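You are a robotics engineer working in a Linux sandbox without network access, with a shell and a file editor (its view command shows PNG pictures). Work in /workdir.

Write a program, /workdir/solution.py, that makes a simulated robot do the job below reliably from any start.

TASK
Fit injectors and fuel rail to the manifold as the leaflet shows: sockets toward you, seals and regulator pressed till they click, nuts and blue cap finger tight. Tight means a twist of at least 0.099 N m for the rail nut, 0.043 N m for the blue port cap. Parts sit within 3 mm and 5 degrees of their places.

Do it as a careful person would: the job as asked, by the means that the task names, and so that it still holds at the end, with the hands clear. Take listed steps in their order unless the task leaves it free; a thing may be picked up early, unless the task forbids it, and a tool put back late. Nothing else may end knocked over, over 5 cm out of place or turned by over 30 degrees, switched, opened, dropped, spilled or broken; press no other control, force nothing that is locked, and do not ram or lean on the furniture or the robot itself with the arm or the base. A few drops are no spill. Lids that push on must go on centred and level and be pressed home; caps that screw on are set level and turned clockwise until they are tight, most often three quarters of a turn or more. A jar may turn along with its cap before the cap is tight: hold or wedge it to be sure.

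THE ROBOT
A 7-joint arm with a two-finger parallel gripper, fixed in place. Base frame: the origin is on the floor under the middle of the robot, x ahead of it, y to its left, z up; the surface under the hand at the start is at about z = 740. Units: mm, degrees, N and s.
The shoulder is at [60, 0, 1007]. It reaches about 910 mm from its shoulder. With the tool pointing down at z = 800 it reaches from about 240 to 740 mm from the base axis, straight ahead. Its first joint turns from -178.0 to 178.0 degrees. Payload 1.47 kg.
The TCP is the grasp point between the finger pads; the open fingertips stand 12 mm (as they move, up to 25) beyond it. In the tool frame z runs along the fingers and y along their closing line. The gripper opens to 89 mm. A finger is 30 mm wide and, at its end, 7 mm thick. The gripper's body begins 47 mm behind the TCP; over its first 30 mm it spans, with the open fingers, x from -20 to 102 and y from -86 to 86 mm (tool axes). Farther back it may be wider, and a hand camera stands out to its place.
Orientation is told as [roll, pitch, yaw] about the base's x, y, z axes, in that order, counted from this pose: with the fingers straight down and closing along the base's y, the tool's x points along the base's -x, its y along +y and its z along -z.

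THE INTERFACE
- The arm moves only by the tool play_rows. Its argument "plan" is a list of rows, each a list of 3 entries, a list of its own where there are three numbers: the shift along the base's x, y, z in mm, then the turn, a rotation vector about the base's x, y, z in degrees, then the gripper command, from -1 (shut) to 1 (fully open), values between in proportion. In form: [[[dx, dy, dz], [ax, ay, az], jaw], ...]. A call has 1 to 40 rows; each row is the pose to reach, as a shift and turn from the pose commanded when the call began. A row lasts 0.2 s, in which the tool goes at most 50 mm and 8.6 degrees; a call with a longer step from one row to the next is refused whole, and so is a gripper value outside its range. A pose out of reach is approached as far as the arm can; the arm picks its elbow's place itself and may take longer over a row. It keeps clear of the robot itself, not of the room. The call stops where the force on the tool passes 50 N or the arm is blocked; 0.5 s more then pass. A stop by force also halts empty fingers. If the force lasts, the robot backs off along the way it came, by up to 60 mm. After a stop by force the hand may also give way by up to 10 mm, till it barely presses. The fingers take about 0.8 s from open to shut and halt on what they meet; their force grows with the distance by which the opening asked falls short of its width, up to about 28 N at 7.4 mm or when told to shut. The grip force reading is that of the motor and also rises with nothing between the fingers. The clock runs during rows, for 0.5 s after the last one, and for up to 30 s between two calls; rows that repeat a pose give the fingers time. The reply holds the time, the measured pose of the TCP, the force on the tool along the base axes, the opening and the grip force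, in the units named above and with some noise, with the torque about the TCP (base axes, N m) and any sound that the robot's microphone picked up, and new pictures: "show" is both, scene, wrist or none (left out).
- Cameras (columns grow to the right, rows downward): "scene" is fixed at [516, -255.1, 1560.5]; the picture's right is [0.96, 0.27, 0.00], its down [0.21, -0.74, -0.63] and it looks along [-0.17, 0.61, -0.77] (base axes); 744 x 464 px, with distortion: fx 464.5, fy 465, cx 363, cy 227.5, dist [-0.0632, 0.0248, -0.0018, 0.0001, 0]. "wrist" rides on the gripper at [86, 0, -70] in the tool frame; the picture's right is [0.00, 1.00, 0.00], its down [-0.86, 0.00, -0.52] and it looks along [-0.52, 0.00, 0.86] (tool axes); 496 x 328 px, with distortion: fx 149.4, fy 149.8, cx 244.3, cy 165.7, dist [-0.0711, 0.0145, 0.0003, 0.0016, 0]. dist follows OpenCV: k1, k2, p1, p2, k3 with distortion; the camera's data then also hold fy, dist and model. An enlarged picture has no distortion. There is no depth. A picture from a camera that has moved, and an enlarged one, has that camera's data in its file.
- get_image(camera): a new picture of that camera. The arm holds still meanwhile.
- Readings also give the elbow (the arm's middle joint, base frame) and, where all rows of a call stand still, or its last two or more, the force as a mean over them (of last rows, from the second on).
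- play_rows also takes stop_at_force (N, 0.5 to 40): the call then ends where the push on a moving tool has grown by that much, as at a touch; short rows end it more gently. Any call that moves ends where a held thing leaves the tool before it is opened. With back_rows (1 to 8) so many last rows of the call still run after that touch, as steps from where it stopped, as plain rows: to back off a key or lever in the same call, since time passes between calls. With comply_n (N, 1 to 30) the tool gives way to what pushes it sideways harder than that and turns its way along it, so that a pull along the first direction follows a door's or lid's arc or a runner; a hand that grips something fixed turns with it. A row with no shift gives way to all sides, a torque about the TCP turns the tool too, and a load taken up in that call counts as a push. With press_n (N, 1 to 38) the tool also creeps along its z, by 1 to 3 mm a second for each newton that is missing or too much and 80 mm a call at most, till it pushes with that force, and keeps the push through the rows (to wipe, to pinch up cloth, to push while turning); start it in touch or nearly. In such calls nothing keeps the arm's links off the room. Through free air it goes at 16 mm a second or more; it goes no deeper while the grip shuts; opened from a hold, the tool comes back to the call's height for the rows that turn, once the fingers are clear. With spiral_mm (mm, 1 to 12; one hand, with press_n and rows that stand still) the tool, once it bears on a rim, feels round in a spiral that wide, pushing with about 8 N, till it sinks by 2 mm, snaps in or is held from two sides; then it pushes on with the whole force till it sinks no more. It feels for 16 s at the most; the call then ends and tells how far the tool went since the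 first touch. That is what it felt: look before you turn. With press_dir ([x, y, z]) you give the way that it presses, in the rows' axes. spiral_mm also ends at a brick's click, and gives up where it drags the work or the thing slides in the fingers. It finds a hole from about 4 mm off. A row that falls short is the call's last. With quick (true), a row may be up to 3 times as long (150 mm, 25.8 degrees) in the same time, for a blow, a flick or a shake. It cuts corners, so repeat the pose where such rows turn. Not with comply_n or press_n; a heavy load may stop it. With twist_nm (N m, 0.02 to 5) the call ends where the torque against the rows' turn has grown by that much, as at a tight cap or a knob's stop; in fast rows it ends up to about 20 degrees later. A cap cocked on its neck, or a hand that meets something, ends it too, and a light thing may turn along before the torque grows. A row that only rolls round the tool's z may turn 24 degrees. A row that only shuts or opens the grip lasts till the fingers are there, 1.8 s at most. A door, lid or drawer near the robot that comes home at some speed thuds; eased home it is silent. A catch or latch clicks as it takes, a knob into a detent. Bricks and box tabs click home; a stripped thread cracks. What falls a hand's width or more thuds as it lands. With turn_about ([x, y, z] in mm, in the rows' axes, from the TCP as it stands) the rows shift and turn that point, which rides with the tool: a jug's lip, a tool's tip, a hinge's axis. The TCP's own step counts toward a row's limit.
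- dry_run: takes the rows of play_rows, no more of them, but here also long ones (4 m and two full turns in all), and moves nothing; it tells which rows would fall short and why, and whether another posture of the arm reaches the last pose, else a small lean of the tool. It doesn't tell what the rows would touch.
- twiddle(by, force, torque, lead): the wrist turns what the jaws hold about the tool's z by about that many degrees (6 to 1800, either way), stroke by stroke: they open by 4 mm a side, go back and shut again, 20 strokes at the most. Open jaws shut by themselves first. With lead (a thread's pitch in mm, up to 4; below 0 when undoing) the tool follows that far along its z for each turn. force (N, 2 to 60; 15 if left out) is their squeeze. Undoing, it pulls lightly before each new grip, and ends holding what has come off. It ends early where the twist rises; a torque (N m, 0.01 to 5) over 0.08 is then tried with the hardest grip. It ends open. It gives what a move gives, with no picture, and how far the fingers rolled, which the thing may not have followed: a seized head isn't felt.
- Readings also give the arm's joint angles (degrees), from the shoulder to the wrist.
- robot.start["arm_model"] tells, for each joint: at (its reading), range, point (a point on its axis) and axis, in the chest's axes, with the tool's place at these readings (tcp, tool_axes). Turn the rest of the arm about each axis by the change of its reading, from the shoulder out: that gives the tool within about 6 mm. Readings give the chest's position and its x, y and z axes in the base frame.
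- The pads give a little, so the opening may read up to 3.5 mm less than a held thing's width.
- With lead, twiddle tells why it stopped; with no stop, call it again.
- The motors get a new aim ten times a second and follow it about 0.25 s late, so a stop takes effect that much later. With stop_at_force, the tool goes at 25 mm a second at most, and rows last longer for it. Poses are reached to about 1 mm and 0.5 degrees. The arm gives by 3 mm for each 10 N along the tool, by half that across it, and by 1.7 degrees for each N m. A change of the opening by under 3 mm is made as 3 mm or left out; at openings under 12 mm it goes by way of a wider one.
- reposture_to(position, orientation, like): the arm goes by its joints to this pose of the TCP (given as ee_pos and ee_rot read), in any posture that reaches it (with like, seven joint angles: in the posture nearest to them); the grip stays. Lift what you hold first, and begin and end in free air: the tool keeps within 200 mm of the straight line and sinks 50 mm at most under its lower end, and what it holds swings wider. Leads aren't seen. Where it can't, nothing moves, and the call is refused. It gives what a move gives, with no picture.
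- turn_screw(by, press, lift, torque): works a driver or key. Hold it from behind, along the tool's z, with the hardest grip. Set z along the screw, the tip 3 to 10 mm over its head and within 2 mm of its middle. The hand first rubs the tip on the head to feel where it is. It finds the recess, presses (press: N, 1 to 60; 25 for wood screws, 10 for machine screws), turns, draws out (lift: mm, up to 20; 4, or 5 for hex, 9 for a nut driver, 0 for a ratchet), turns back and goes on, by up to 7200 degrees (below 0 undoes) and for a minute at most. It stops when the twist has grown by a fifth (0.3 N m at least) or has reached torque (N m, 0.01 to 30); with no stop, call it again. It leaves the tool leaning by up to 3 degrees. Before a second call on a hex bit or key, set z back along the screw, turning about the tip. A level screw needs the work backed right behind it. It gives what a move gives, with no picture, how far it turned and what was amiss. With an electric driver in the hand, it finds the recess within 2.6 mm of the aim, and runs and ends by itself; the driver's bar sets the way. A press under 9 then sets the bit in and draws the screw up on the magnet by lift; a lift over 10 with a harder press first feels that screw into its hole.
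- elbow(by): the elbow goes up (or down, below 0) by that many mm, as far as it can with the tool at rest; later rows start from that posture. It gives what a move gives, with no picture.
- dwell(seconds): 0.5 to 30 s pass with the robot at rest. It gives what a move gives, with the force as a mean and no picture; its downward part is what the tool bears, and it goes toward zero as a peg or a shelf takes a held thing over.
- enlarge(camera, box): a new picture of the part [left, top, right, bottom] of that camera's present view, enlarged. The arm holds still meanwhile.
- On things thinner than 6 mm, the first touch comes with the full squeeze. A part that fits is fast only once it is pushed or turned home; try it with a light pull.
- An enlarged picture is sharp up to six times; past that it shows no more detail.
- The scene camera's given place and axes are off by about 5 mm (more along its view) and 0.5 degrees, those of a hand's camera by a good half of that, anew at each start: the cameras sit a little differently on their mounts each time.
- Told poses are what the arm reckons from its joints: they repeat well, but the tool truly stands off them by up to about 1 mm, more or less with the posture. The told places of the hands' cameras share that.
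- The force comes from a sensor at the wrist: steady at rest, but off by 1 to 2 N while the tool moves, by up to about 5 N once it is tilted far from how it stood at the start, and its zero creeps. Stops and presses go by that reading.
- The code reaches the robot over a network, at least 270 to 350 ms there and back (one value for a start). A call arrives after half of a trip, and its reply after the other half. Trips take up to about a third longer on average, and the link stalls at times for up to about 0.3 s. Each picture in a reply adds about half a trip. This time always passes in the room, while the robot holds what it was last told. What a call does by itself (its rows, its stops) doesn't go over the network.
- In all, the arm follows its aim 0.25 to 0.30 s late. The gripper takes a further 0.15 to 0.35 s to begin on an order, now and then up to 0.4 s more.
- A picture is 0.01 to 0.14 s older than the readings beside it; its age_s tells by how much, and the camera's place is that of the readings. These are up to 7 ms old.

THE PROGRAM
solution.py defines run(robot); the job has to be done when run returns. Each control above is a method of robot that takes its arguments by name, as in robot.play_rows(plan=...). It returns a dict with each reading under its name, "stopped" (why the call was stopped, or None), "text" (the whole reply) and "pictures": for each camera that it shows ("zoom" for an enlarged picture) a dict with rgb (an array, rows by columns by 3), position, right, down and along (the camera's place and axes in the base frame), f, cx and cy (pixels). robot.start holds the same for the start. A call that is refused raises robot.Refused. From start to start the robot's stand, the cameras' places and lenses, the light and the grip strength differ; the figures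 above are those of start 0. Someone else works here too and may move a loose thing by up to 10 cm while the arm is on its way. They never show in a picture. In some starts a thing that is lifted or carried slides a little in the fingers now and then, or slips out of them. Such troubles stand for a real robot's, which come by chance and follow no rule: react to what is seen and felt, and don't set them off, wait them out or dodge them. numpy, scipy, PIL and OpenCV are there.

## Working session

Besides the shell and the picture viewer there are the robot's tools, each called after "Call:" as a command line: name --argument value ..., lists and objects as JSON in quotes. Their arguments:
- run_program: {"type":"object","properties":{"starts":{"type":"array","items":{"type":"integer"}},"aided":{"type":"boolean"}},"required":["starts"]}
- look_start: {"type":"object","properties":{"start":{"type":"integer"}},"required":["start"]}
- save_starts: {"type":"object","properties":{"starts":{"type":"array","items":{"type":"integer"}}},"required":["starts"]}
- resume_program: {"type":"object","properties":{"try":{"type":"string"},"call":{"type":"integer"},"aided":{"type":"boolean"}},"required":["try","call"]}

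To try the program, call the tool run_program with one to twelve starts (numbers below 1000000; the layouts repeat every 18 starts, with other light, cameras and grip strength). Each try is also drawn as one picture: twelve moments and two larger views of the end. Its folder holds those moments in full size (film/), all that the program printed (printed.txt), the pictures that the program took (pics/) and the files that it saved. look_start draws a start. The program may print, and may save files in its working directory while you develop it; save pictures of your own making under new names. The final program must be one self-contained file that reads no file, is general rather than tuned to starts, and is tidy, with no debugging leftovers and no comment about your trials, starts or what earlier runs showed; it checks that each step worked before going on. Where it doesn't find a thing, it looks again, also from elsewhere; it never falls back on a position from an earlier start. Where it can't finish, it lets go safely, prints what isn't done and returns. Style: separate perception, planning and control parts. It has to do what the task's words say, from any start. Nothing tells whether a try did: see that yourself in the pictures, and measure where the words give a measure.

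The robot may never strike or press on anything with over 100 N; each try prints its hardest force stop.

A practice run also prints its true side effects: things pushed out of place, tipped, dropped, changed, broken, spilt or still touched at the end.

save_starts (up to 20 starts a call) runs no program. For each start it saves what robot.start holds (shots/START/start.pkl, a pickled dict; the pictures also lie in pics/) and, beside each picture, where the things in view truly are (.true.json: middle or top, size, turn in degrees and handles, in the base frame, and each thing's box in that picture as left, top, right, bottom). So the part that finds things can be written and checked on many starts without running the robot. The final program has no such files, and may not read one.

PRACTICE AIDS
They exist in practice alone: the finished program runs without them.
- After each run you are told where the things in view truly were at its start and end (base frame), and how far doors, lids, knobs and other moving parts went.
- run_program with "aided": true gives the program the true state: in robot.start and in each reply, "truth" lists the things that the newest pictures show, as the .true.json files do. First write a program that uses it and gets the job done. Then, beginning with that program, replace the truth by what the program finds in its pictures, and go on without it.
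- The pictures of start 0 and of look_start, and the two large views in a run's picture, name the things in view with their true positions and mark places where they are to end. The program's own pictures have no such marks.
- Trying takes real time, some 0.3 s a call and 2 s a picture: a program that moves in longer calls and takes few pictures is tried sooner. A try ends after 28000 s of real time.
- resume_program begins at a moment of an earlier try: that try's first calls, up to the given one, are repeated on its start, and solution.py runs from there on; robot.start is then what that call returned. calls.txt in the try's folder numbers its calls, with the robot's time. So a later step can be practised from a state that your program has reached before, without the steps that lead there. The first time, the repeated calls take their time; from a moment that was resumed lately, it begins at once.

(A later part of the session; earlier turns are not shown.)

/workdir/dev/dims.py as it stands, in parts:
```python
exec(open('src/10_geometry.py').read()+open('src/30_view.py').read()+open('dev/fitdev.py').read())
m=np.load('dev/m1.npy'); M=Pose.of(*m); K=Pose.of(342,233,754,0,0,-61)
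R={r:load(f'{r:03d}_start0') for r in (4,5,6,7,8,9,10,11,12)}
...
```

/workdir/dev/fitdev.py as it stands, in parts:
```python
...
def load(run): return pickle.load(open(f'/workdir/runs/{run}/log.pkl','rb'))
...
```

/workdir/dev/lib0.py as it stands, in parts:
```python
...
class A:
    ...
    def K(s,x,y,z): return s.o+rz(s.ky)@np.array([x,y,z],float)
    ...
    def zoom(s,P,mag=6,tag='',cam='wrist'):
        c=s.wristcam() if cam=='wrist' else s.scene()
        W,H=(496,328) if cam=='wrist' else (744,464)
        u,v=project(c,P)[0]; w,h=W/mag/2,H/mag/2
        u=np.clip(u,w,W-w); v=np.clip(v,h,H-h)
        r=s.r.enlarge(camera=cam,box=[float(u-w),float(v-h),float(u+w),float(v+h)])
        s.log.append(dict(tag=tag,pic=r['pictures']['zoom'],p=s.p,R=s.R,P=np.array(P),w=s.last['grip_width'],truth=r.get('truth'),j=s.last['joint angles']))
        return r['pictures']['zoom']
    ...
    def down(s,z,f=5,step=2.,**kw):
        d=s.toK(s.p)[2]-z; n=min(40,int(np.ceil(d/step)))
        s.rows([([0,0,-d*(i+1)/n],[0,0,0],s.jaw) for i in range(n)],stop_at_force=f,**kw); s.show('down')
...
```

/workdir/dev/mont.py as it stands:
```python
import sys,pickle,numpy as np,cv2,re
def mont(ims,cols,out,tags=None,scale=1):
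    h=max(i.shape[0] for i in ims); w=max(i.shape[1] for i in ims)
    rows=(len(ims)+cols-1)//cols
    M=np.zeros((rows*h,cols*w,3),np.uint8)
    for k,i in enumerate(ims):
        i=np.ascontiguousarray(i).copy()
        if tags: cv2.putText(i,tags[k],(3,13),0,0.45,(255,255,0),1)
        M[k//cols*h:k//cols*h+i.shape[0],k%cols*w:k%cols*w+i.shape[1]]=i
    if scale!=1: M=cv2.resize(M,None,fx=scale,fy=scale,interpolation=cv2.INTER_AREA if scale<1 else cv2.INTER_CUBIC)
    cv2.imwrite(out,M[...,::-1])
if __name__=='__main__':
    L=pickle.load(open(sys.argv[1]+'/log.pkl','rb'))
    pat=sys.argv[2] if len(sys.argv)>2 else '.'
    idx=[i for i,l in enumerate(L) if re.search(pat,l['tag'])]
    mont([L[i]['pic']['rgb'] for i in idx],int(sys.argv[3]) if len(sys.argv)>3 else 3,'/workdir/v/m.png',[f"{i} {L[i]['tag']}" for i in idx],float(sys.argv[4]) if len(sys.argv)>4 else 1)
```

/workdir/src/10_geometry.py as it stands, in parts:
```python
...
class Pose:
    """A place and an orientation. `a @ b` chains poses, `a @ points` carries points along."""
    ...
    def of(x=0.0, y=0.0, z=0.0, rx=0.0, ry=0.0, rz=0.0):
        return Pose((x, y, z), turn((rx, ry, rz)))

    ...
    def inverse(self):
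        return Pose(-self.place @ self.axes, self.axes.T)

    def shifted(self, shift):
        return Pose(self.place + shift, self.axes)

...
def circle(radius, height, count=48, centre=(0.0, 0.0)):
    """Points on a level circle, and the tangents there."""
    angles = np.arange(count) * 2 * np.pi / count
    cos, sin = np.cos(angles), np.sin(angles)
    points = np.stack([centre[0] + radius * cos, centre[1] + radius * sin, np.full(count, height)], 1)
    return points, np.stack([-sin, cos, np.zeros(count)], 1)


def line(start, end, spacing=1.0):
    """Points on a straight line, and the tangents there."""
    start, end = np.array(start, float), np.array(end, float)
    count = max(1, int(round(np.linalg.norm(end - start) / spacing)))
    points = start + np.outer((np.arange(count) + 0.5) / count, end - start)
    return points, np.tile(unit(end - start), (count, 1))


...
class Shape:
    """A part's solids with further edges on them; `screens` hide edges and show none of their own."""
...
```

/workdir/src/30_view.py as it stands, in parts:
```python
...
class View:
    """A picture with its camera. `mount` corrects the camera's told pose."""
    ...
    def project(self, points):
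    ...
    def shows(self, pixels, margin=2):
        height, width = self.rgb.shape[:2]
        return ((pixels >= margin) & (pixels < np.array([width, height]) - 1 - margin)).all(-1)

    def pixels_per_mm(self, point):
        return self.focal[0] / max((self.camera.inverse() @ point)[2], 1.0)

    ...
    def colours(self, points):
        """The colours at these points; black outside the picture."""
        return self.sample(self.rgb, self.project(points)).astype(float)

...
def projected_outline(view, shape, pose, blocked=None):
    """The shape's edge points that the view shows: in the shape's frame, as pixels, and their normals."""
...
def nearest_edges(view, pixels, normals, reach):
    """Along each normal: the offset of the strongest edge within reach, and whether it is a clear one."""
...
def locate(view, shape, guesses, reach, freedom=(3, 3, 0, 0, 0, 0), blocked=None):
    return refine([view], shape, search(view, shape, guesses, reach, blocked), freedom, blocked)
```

View /workdir/v/m.png

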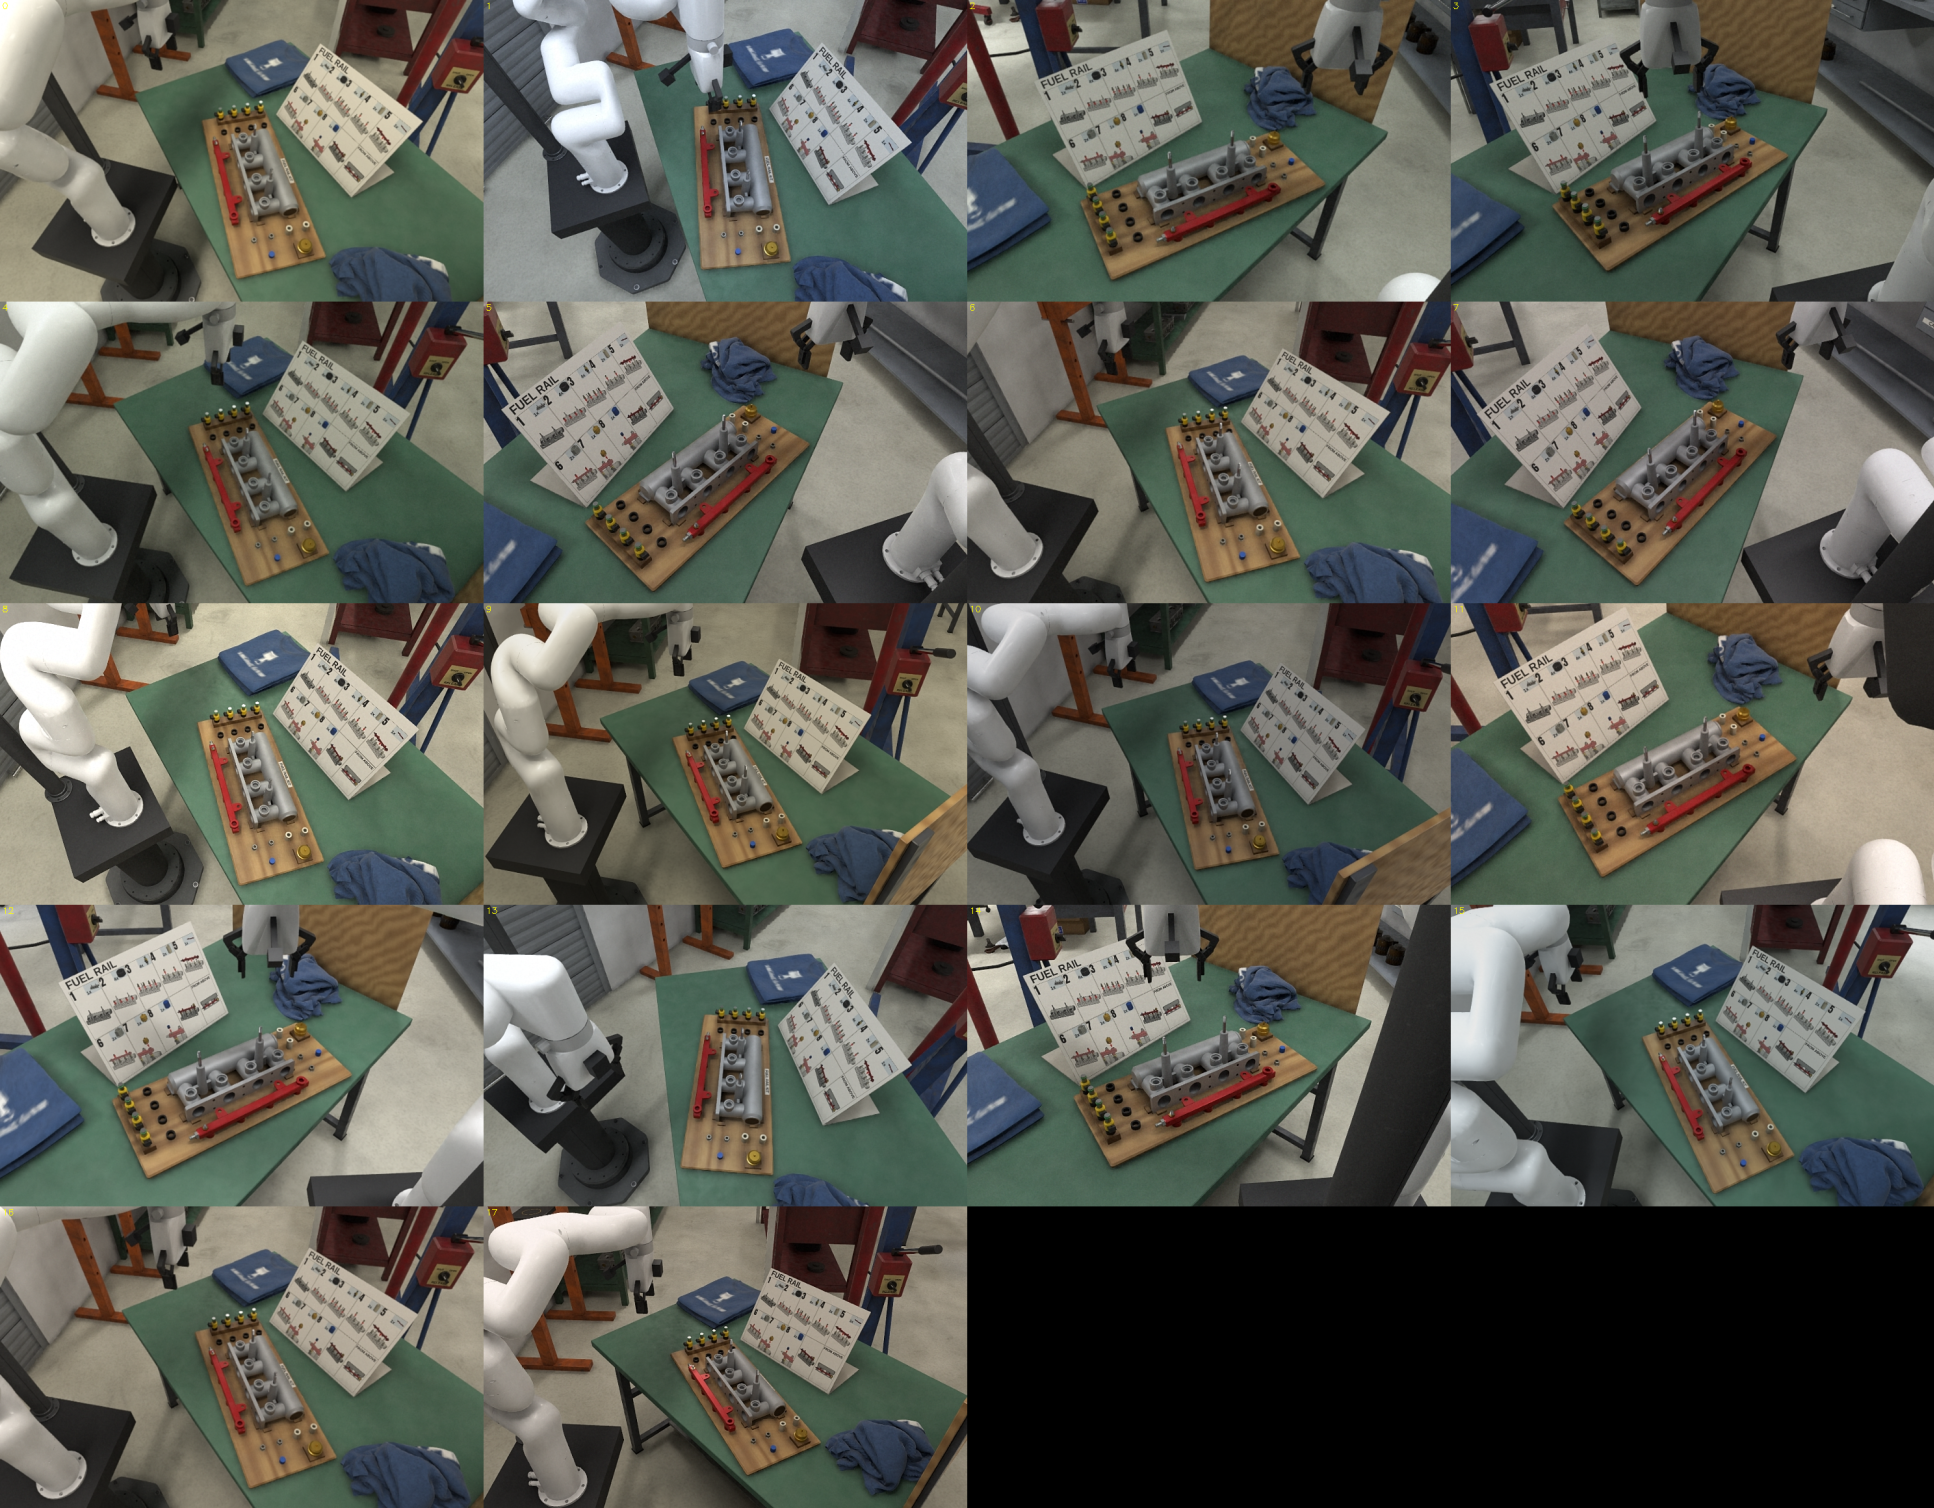

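```bash
cd /workdir && cat > an.py <<'E'
exec(open('src/10_geometry.py').read()+open('src/30_view.py').read()+open('dev/fitdev.py').read())
import json
def patch(x,y,z,r=3): 
    g=np.linspace(-r,r,5); return np.array([(x+a,y+b,z) for a in g for b in g])
P=dict(wood=np.concatenate([patch(x,y,0,8) for x,y in((250,-90),(180,-100),(-220,-100),(240,-50))]),red=np.concatenate([patch(x,-90.4,32) for x in(-50,0,50)]),grey=np.concatenate([patch(x,72,60) for x in(-120,0,120)]),green=patch(0,170,-14,15))
ims=[]
for n in range(18):
    s=pickle.load(open(f'shots/{n}/start.pkl','rb'))
    t=json.load(open(f'shots/{n}/pics/000_scene.true.json')); t=t if isinstance(t,list) else t['things']
    r=[x for x in t if 'red' in x['name']][0]; K=Pose.of(*r['centre'][:2],754,0,0,r['yaw'])@Pose.of(0,77.4,0)
    for cam in('scene','wrist'):
        v=View(s['pictures'][cam]); out=''
        for k,p in P.items():
            if v.shows(v.project(K@p)).all():
                c=np.median(v.colours(K@p),0); l=np.log(c+8); out+=f' {k} {c.astype(int)} ({l[0]-l[1]:.2f},{l[1]-l[2]:.2f})'
        print(n,cam,out)
        if n in(0,3,12,13):
            g=np.stack(np.meshgrid(np.arange(-450,450,1.),np.arange(350,-250,-1.),[0]),-1)[:,:,0]
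            im=v.colours(K@g).astype(np.uint8).copy()
            for x in range(-400,401,100): cv2.line(im,(x+450,0),(x+450,600),(255,255,0),1)
            for y in range(-200,301,100): cv2.line(im,(0,350-y),(900,350-y),(255,255,0),1)
            ims.append(im)
mont(ims,2,'v/m.png')
E
python3 an.py
```

```text
0 scene  wood [168 132  89] (0.23,0.37) red [135  70  47] (0.61,0.35) grey [158 155 143] (0.02,0.08) green [ 78 104  80] (-0.26,0.24)
0 wrist  wood [135  96  59] (0.32,0.44) red [144  39  35] (1.17,0.09) grey [134 126 115] (0.06,0.09) green [67 82 61] (-0.18,0.27)
1 scene  wood [152 131  99] (0.14,0.26) red [140  38  42] (1.17,-0.08) grey [143 151 162] (-0.05,-0.07) green [ 72 102  92] (-0.32,0.10)
1 wrist  wood [157 127  93] (0.20,0.29) red [176  51  57] (1.14,-0.10) grey [120 123 128] (-0.02,-0.04) green [ 74 105  92] (-0.32,0.12)
2 scene  wood [112  89  59] (0.22,0.37) red [124  34  35] (1.15,-0.02) grey [115 120 117] (-0.04,0.02) green [64 90 73] (-0.31,0.19)
2 wrist  wood [119  94  65] (0.21,0.34) red [125  32  33] (1.20,-0.02) grey [116 121 118] (-0.04,0.02) green [69 97 79] (-0.31,0.19)
3 scene  wood [124 100  67] (0.20,0.36) red [108  48  41] (0.73,0.13) grey [67 90 77] (-0.27,0.14) green [59 83 69] (-0.31,0.17)
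3 wrist  wood [133 110  80] (0.18,0.29) red [127  36  40] (1.12,-0.09) grey [117 126 131] (-0.07,-0.04) green [63 93 82] (-0.35,0.12)
4 scene  wood [126 101  70] (0.21,0.33) red [129  33  33] (1.21,0.00) grey [118 120 114] (-0.02,0.05) green [64 87 69] (-0.28,0.21)
4 wrist  wood [122 102  71] (0.17,0.33) red [134  48  46] (0.93,0.04) grey [110 119 119] (-0.07,0.00) green [62 91 76] (-0.35,0.16)
5 scene  wood [117  89  61] (0.25,0.34) red [112  29  29] (1.18,0.00) grey [131 130 129] (0.01,0.01) green [65 89 74] (-0.28,0.17)
5 wrist  wood [117  88  61] (0.26,0.33) red [131  34  34] (1.20,0.00) grey [121 120 118] (0.01,0.02) green [67 87 72] (-0.24,0.17)
6 scene  wood [151 119  80] (0.22,0.37) red [151  46  46] (1.08,0.00) grey [150 148 145] (0.01,0.02) green [73 95 78] (-0.24,0.18)
6 wrist  wood [134 105  70] (0.23,0.37) red [145  47  47] (1.02,0.00) grey [134 133 131] (0.01,0.01) green [84 88 82] (-0.04,0.06)
7 scene  wood [106  81  57] (0.25,0.32) red [135  35  38] (1.20,-0.07) grey [133 130 131] (0.02,-0.01) green [65 86 72] (-0.25,0.16)
7 wrist  wood [130  98  68] (0.26,0.34) red [147  39  38] (1.19,0.02) grey [139 137 136] (0.01,0.01) green [ 77 102  84] (-0.26,0.18)
8 scene  wood [182 148 102] (0.20,0.35) red [155  52  48] (1.00,0.07) grey [182 181 172] (0.01,0.05) green [ 90 118  94] (-0.25,0.21)
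8 wrist  red [156  42  42] (1.19,0.00) grey [155 154 147] (0.01,0.04) green [ 80 108  86] (-0.28,0.21)
9 scene  wood [139 106  68] (0.25,0.41) red [156  50  45] (1.04,0.09) grey [135 130 119] (0.04,0.08) green [72 94 72] (-0.24,0.24)
9 wrist  wood [140 112  74] (0.21,0.38) red [142  41  38] (1.12,0.06) grey [139 143 133] (-0.03,0.07) green [69 94 73] (-0.28,0.23)
10 scene  wood [112  90  64] (0.21,0.31) red [122  34  37] (1.13,-0.07) grey [112 114 116] (-0.02,-0.02) green [56 75 64] (-0.26,0.14)
10 wrist  wood [16 14 14] (0.06,0.02) red [124  56  50] (0.72,0.10) grey [88 99 95] (-0.11,0.04) green [73 80 75] (-0.08,0.06)
11 scene  wood [145 108  72] (0.28,0.37) red [146  37  36] (1.23,0.02) grey [158 149 143] (0.06,0.04) green [77 99 79] (-0.23,0.21)
11 wrist  wood [124  95  64] (0.25,0.36) red [113  36  31] (1.01,0.12) grey [ 95 106  97] (-0.10,0.08) green [64 89 73] (-0.30,0.18)
12 scene  wood [167 130  87] (0.24,0.37) red [157  43  44] (1.17,-0.02) grey [142 145 141] (-0.02,0.03) green [71 96 79] (-0.27,0.18)
12 wrist  wood [182 142  98] (0.23,0.35) red [245  81  81] (1.04,0.00) grey [140 138 132] (0.01,0.04) green [72 96 76] (-0.26,0.21)
13 scene  wood [145 119  89] (0.19,0.27) red [129  33  34] (1.21,-0.02) grey [140 142 144] (-0.01,-0.01) green [ 73 100  85] (-0.29,0.15)
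13 wrist  wood [144 110  71] (0.25,0.39) red [131  33  33] (1.22,0.00) grey [135 132 124] (0.02,0.06) green [130 130 122] (0.00,0.06)
14 scene  wood [155 121  83] (0.24,0.35) red [155  48  49] (1.07,-0.02) grey [119 118 117] (0.01,0.01) green [127 127 126] (0.00,0.01)
14 wrist  wood [148 117  83] (0.22,0.31) red [197  64  69] (1.05,-0.07) grey [132 135 137] (-0.02,-0.01) green [ 74 102  87] (-0.29,0.15)
15 scene  wood [134 113  83] (0.16,0.28) red [141  42  45] (1.09,-0.06) grey [130 138 140] (-0.06,-0.01) green [63 90 77] (-0.32,0.14)
15 wrist  wood [17 19 20] (-0.08,-0.04) red [126  65  61] (0.61,0.06) grey [ 81 103  99] (-0.22,0.04) green [71 84 84] (-0.15,0.00)
16 scene  wood [151 117  80] (0.24,0.35) red [108  71  48] (0.38,0.34) grey [146 142 137] (0.03,0.03) green [74 94 76] (-0.22,0.19)
16 wrist  wood [141 106  69] (0.27,0.39) red [141  42  40] (1.09,0.04) grey [123 129 120] (-0.04,0.07) green [73 97 79] (-0.26,0.19)
17 scene  wood [133 100  67] (0.26,0.37) red [193  70  69] (0.95,0.01) grey [128 124 119] (0.03,0.04) green [69 87 71] (-0.21,0.18)
17 wrist  wood [136 105  70] (0.25,0.36) red [136  39  39] (1.12,0.00) grey [139 141 138] (-0.01,0.02) green [ 85 103  89] (-0.18,0.13)
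```

View /workdir/v/m.png

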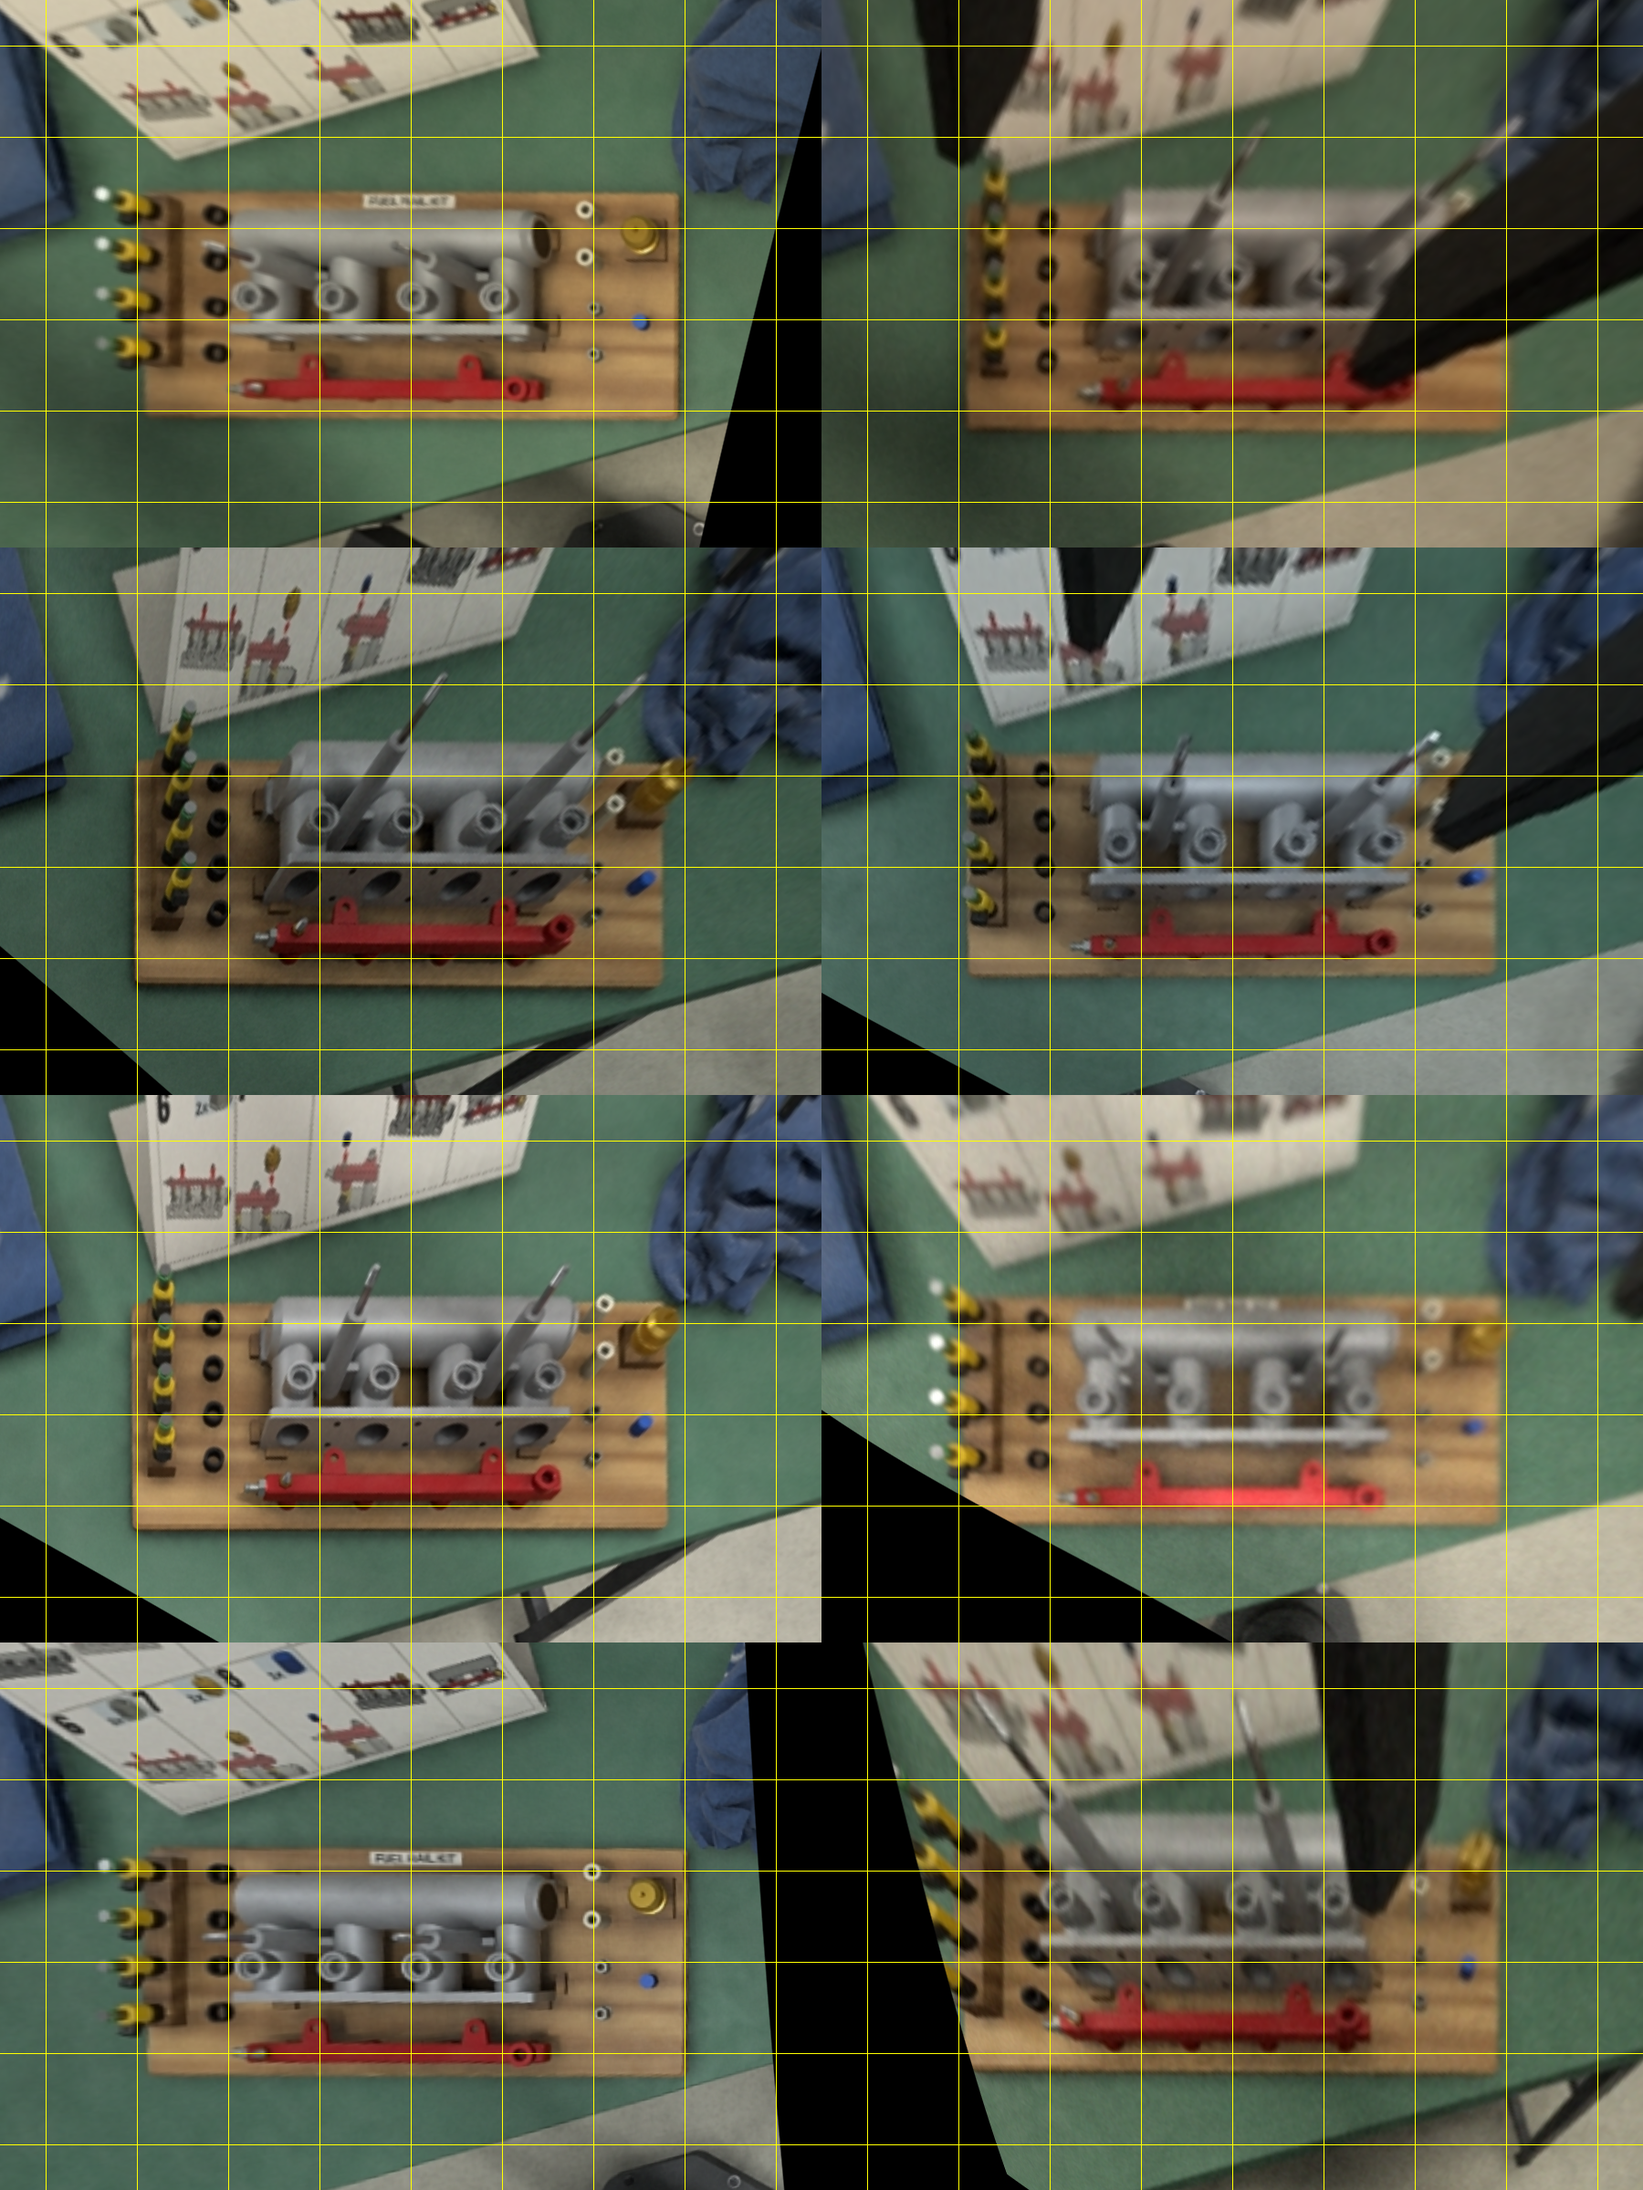

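```bash
cd /workdir && ls runs/012_start0/pics | head; cat runs/012_start0/pics/$(ls runs/012_start0/pics | grep json | sed -n 3p); echo; head -5 runs/012_start0/calls.txt; du -sh runs/012_start0; df -h /workdir | tail -1
cat > an.py <<'E'
__name__='x'
exec(open('dev/dims.py').read())
L=[(8,7),(8,8),(9,11),(5,22),(5,24),(5,26),(5,28),(8,1),(8,2),(8,4),(7,0),(7,1),(7,2),(7,3)]
mont([cv2.resize(R[r][i]['pic']['rgb'],(496,328)) for r,i in L],4,'v/m.png',[str(x) for x in L],scale=1)
E
python3 an.py
```

```text
351_zoom.json
351_zoom.png
355_zoom.json
355_zoom.png
357_wrist.json
357_wrist.png
358_zoom.json
358_zoom.png
363_wrist.json
363_wrist.png
{"position": [551.5, 194.4, 1013.2], "right": [0.4852, -0.8744, -0.0008], "down": [-0.7484, -0.4157, 0.5168], "along": [-0.4522, -0.2503, -0.8561], "f": 149.4, "cx": 244.3, "cy": 165.7, "fy": 149.8, "dist": [-0.0711, 0.0145, 0.0003, 0.0016, 0], "model": "radial", "age_s": 0.115}
1 4.8 s reposture_to
2 6.5 s play_rows
3 8.3 s play_rows
4 8.7 s enlarge
5 11.2 s play_rows
19M	runs/012_start0
/dev/vda        252G  1.6G   80G   2% /
```

View /workdir/v/m.png

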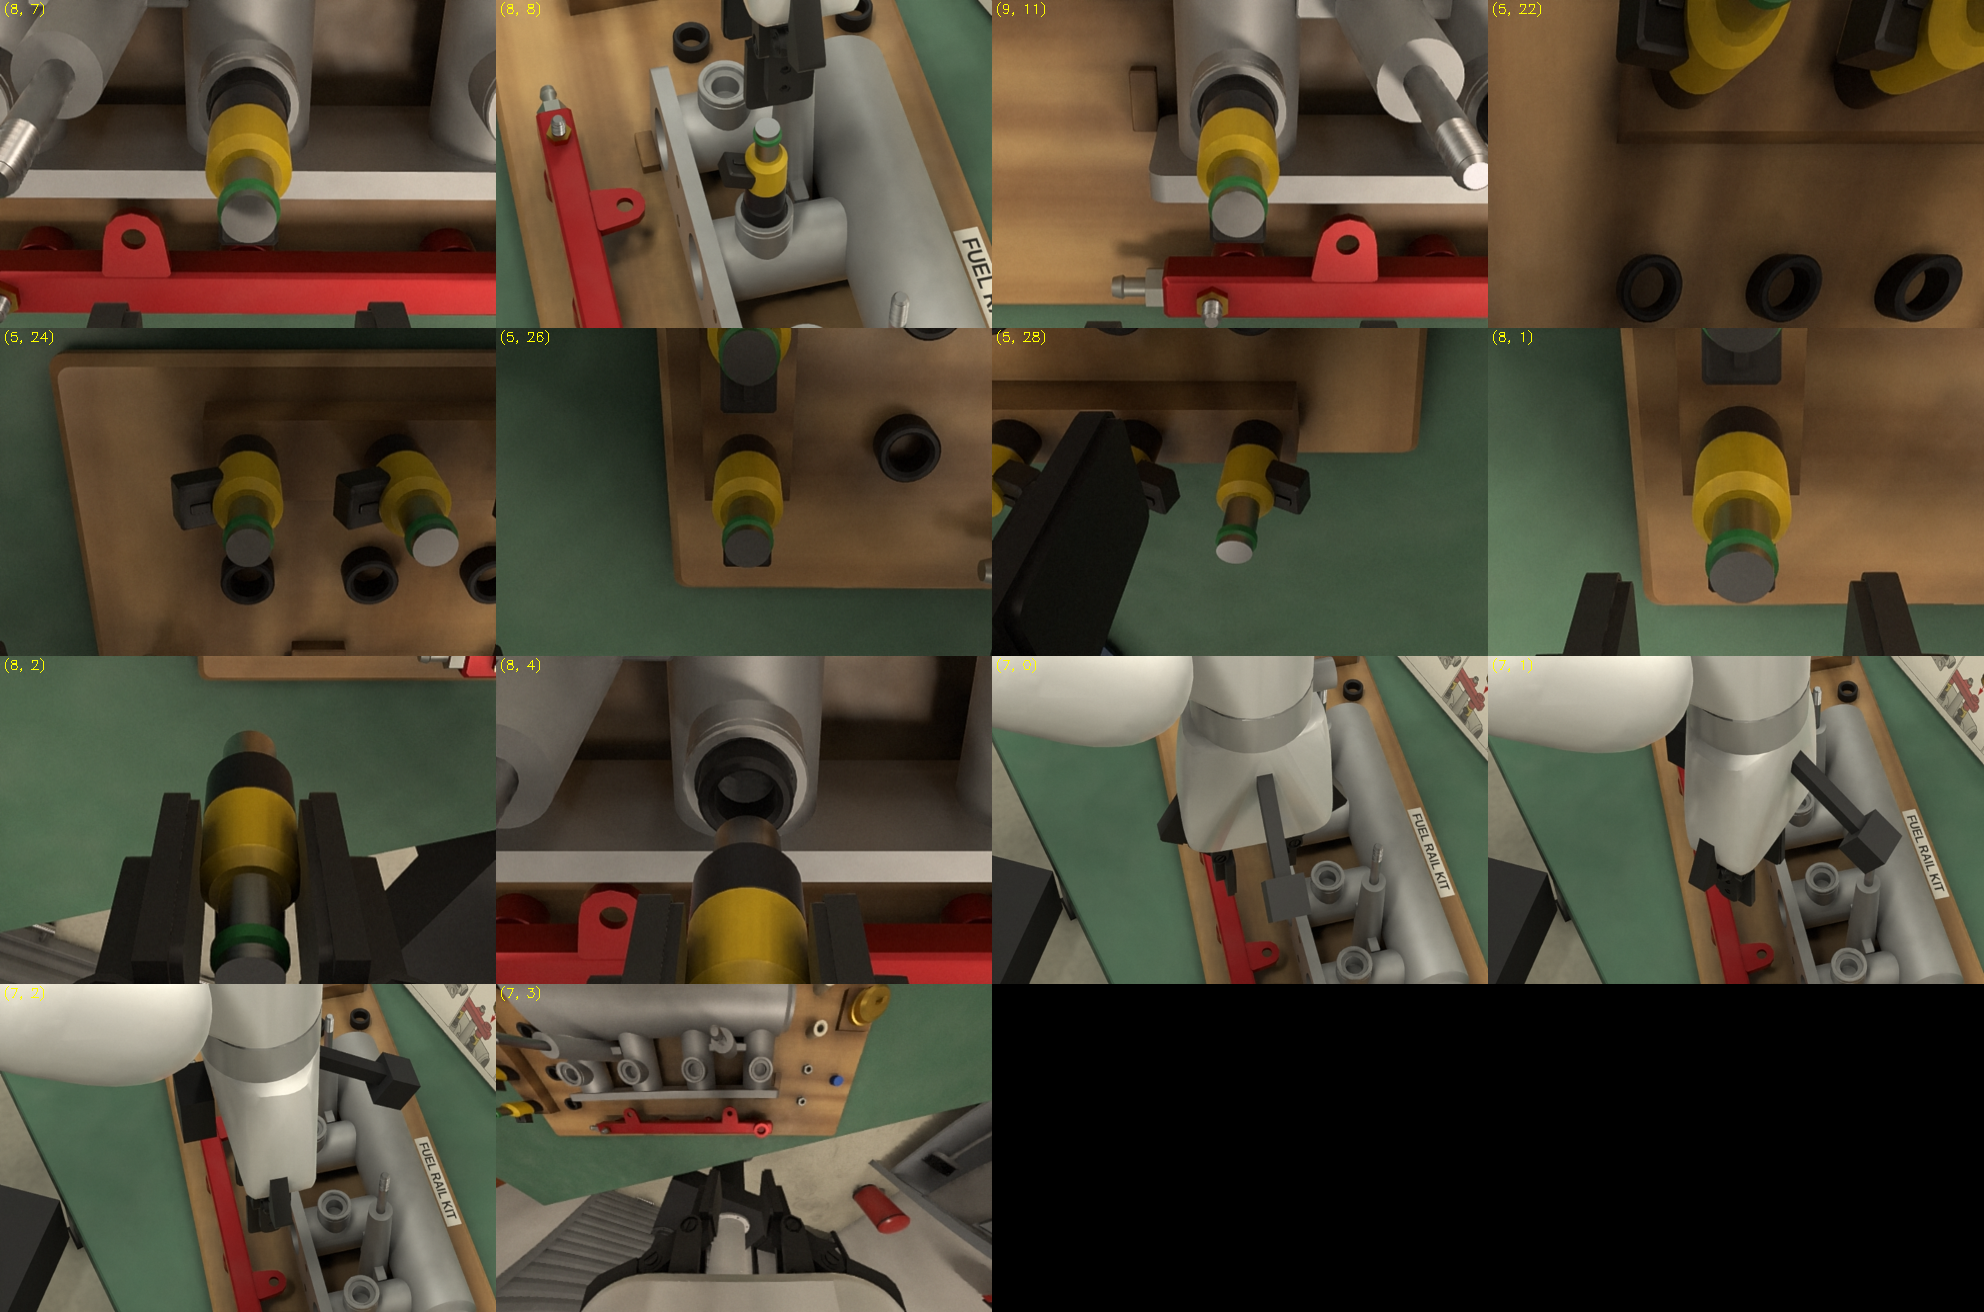

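```bash
cd /workdir && cat > src/20_kit.py <<'E'


# ======================================================================================
# Drawings of the kit and the hand
#
# The manifold's frame has its origin on the board, under the middle of the row of seats,
# with x along that row and y away from the robot. A part's origin is the middle of its foot.
# ======================================================================================

TABLE_HEIGHT = 740.0
BOARD_THICKNESS = 14.0
BOARD_X, BOARD_Y = (-290, 290), (-118, 127)
MANIFOLD_X, MANIFOLD_Y = (-150, 150), (-32, 98)
SEAT_XS, SEAT_TOP = (-126, -42, 42, 126), 62.0
STUD_XS, STUD_Y, STUD_TOP = (-84, 84), 26.0, 154.0

SEAT = Shape(edges=[circle(radius, 0, 64) for radius in (14.65, 12.15)])
SEAT_ROW = Shape(edges=[circle(radius, SEAT_TOP, 32, (x, 0)) for x in SEAT_XS for radius in (14.65, 12.15)])

# Where the hand camera is told to sit in the tool's frame, and the tool's axes when it points down.
CAMERA_PLACE = np.array([86.0, 0.0, -70.0])
TOOL_DOWN = np.diag([-1.0, 1.0, -1.0])
FULL_OPENING = 89.0


def fingertip_reach(opening):
    """How far the fingertips stand beyond the TCP."""
    return float(np.interp(opening, [0, 13, 22, 35, 45, 60, 89], [24, 24.8, 25.2, 24.3, 23.2, 20.9, 11.7]))
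E
cat > src/35_find.py <<'E'


# Colours as (log red/green, log green/blue), with how far each of the two may stray.
TINTS = {
    "wood": ((0.24, 0.36), (0.10, 0.13)),
    "grey": ((0.0, 0.03), (0.09, 0.12)),
}


def tint_match(colours, name):
    """From 0 to 1: how well the colours match the tint, whatever the light."""
    middle, spread = TINTS[name]
    logs = np.log(np.asarray(colours, np.float32) + 8)
    stray = (logs[..., :2] - logs[..., 1:] - np.float32(middle)) / np.float32(spread)
    return np.exp(-0.5 * (stray ** 2).sum(-1))


def level_grid(xs, ys, height):
    return np.stack(np.meshgrid(xs, ys, [height]), -1)[:, :, 0]


def find_kit(view):
    """The manifold's rough pose, as a grey block on a wooden board, and how well that fits."""
    cell, board_top = 6.0, TABLE_HEIGHT + BOARD_THICKNESS
    axis = np.arange(-960, 960, cell)
    maps = []
    for name, height in (("wood", 0), ("grey", 45)):
        colours = view.colours(level_grid(axis, axis, board_top + height))
        maps.append(((tint_match(colours, name) > 0.25) & (colours.max(-1) > 30)).astype(np.float32))

    def within(points, xs, ys, margin=0):
        x, y = points[..., 0], points[..., 1]
        return (x > xs[0] - margin) & (x < xs[1] + margin) & (y > ys[0] - margin) & (y < ys[1] + margin)

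    window = np.arange(-60, 61) * cell
    best, best_score = None, -1.0
    for heading in range(0, 360, 2):
        points = Pose.of(rz=-heading) @ level_grid(window, window, 0)
        board, manifold = within(points, BOARD_X, BOARD_Y), within(points, MANIFOLD_X, MANIFOLD_Y)
        bare, around = board & ~manifold, within(points, BOARD_X, BOARD_Y, 30) & ~board
        kernels = (bare / bare.sum() - around / around.sum(), manifold / manifold.sum() - bare / bare.sum())
        scores = sum(cv2.filter2D(m, -1, k.astype(np.float32)) for m, k in zip(maps, kernels)) / 2
        row, column = np.unravel_index(scores.argmax(), scores.shape)
        if scores[row, column] > best_score:
            best, best_score = Pose.of(axis[column], axis[row], board_top, rz=heading), scores[row, column]
    return best, best_score


def find_seat_row(view, rough):
    guesses = [rough @ Pose.of(z=z, rz=rz) for z in (0, -8, 8) for rz in np.arange(-4, 4.1, 1.0)]
    return locate(view, SEAT_ROW, guesses, (28, 28, 0), (3, 3, 5, 0, 0, 2))


def calibrate_mount(sightings, shape):
    """From sightings of one shape in several tool poses: the camera's true mount and the shape's pose."""
    first, matches = sightings[0].pose, []
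    for sighting in sightings:
        points, pixels, normals = projected_outline(sighting.view, shape, sighting.pose)
        offsets, clear = nearest_edges(sighting.view, pixels, normals, 2.0)
        matches.append((sighting.view, points[clear], (pixels + offsets[:, None] * normals)[clear], normals[clear]))

    def misfit(values):
        pose, gaps = first.shifted(values[6:]), [0.3 * values[:6] / [3, 3, 3, 0.4, 0.4, 0.4]]
        for view, points, edges, normals in matches:
            view.camera = view.told @ Pose.of(*values[:6])
            gaps.append(((view.project(pose @ points) - edges) * normals).sum(1) / view.pixels_per_mm(pose.place))
        return np.concatenate(gaps)

    fit = least_squares(misfit, np.zeros(9), loss="cauchy", f_scale=0.3)
    return Pose.of(*fit.x[:6]), first.shifted(fit.x[6:]), float(np.median(np.abs(fit.fun)))
E
cat > an.py <<'E'
exec(''.join(open(f).read() for f in ('src/10_geometry.py','src/20_kit.py','src/30_view.py','src/35_find.py','dev/fitdev.py')))
import json,time
for n in range(18):
    s=pickle.load(open(f'shots/{n}/start.pkl','rb'))
    t=json.load(open(f'shots/{n}/pics/000_scene.true.json')); t=t if isinstance(t,list) else t['things']
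    r=[x for x in t if 'red' in x['name']][0]; K=Pose.of(*r['centre'][:2],754,0,0,r['yaw'])@Pose.of(0,77.4,0)
    out=''
    for cam in('scene','wrist'):
        t0=time.time(); p,sc=find_kit(View(s['pictures'][cam])); e=K.inverse()@p
        out+=f' {cam} {e.place[:2].round()} {e.heading:.1f} {sc:.2f} {time.time()-t0:.1f}s'
    print(n,out)
E
python3 an.py
```

```text
0  scene [ 0. 12.] -1.0 0.73 1.6s wrist [-0. -2.] -1.0 0.62 1.6s
1  scene [-3.  4.] 0.0 0.68 1.7s wrist [ 5. -0.] 0.0 0.71 1.8s
2  scene [-2. -5.] -1.0 0.68 1.8s wrist [ 3. -8.] 1.0 0.73 1.8s
3  scene [-11. -13.] -1.0 0.69 1.8s wrist [-0. -5.] -1.0 0.65 1.8s
4  scene [ 4. -6.] -1.0 0.73 1.8s wrist [-7. -1.] -1.0 0.69 1.7s
5  scene [-13.   5.] -1.0 0.69 1.5s wrist [-2. -1.] -1.0 0.73 1.5s
6  scene [-6.  4.] -1.0 0.72 1.5s wrist [-1.  1.] 1.0 0.61 1.5s
7  scene [16.  3.] -1.0 0.70 1.5s wrist [-0. -2.] -1.0 0.71 1.8s
8  scene [9. 7.] 0.0 0.74 1.9s wrist [-7. -3.] 0.0 0.66 1.6s
9  scene [-2. -4.] 1.0 0.71 1.6s wrist [1. 1.] -1.0 0.73 1.5s
10  scene [16. -2.] 1.0 0.74 1.5s wrist [ -3. -11.] -1.0 0.60 1.5s
11  scene [10.  4.] -1.0 0.70 1.5s wrist [  1. -12.] 1.0 0.73 1.5s
12  scene [-13.  -8.] -1.0 0.72 1.6s wrist [ 3. -4.] -1.0 0.72 1.6s
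13  scene [ 9. -5.] 1.0 0.74 1.6s wrist [-4. -4.] -1.0 0.68 1.6s
14  scene [-1. -3.] 1.0 0.66 1.5s wrist [-1. -3.] -1.0 0.71 1.5s
15  scene [19.  1.] 1.0 0.74 1.4s wrist [ -3. -14.] 1.0 0.54 1.4s
16  scene [ 5. 11.] -1.0 0.72 1.4s wrist [ -7. -10.] -1.0 0.70 1.3s
17  scene [23. -5.] -1.0 0.71 1.3s wrist [-9. -1.] -1.0 0.65 1.4s
```

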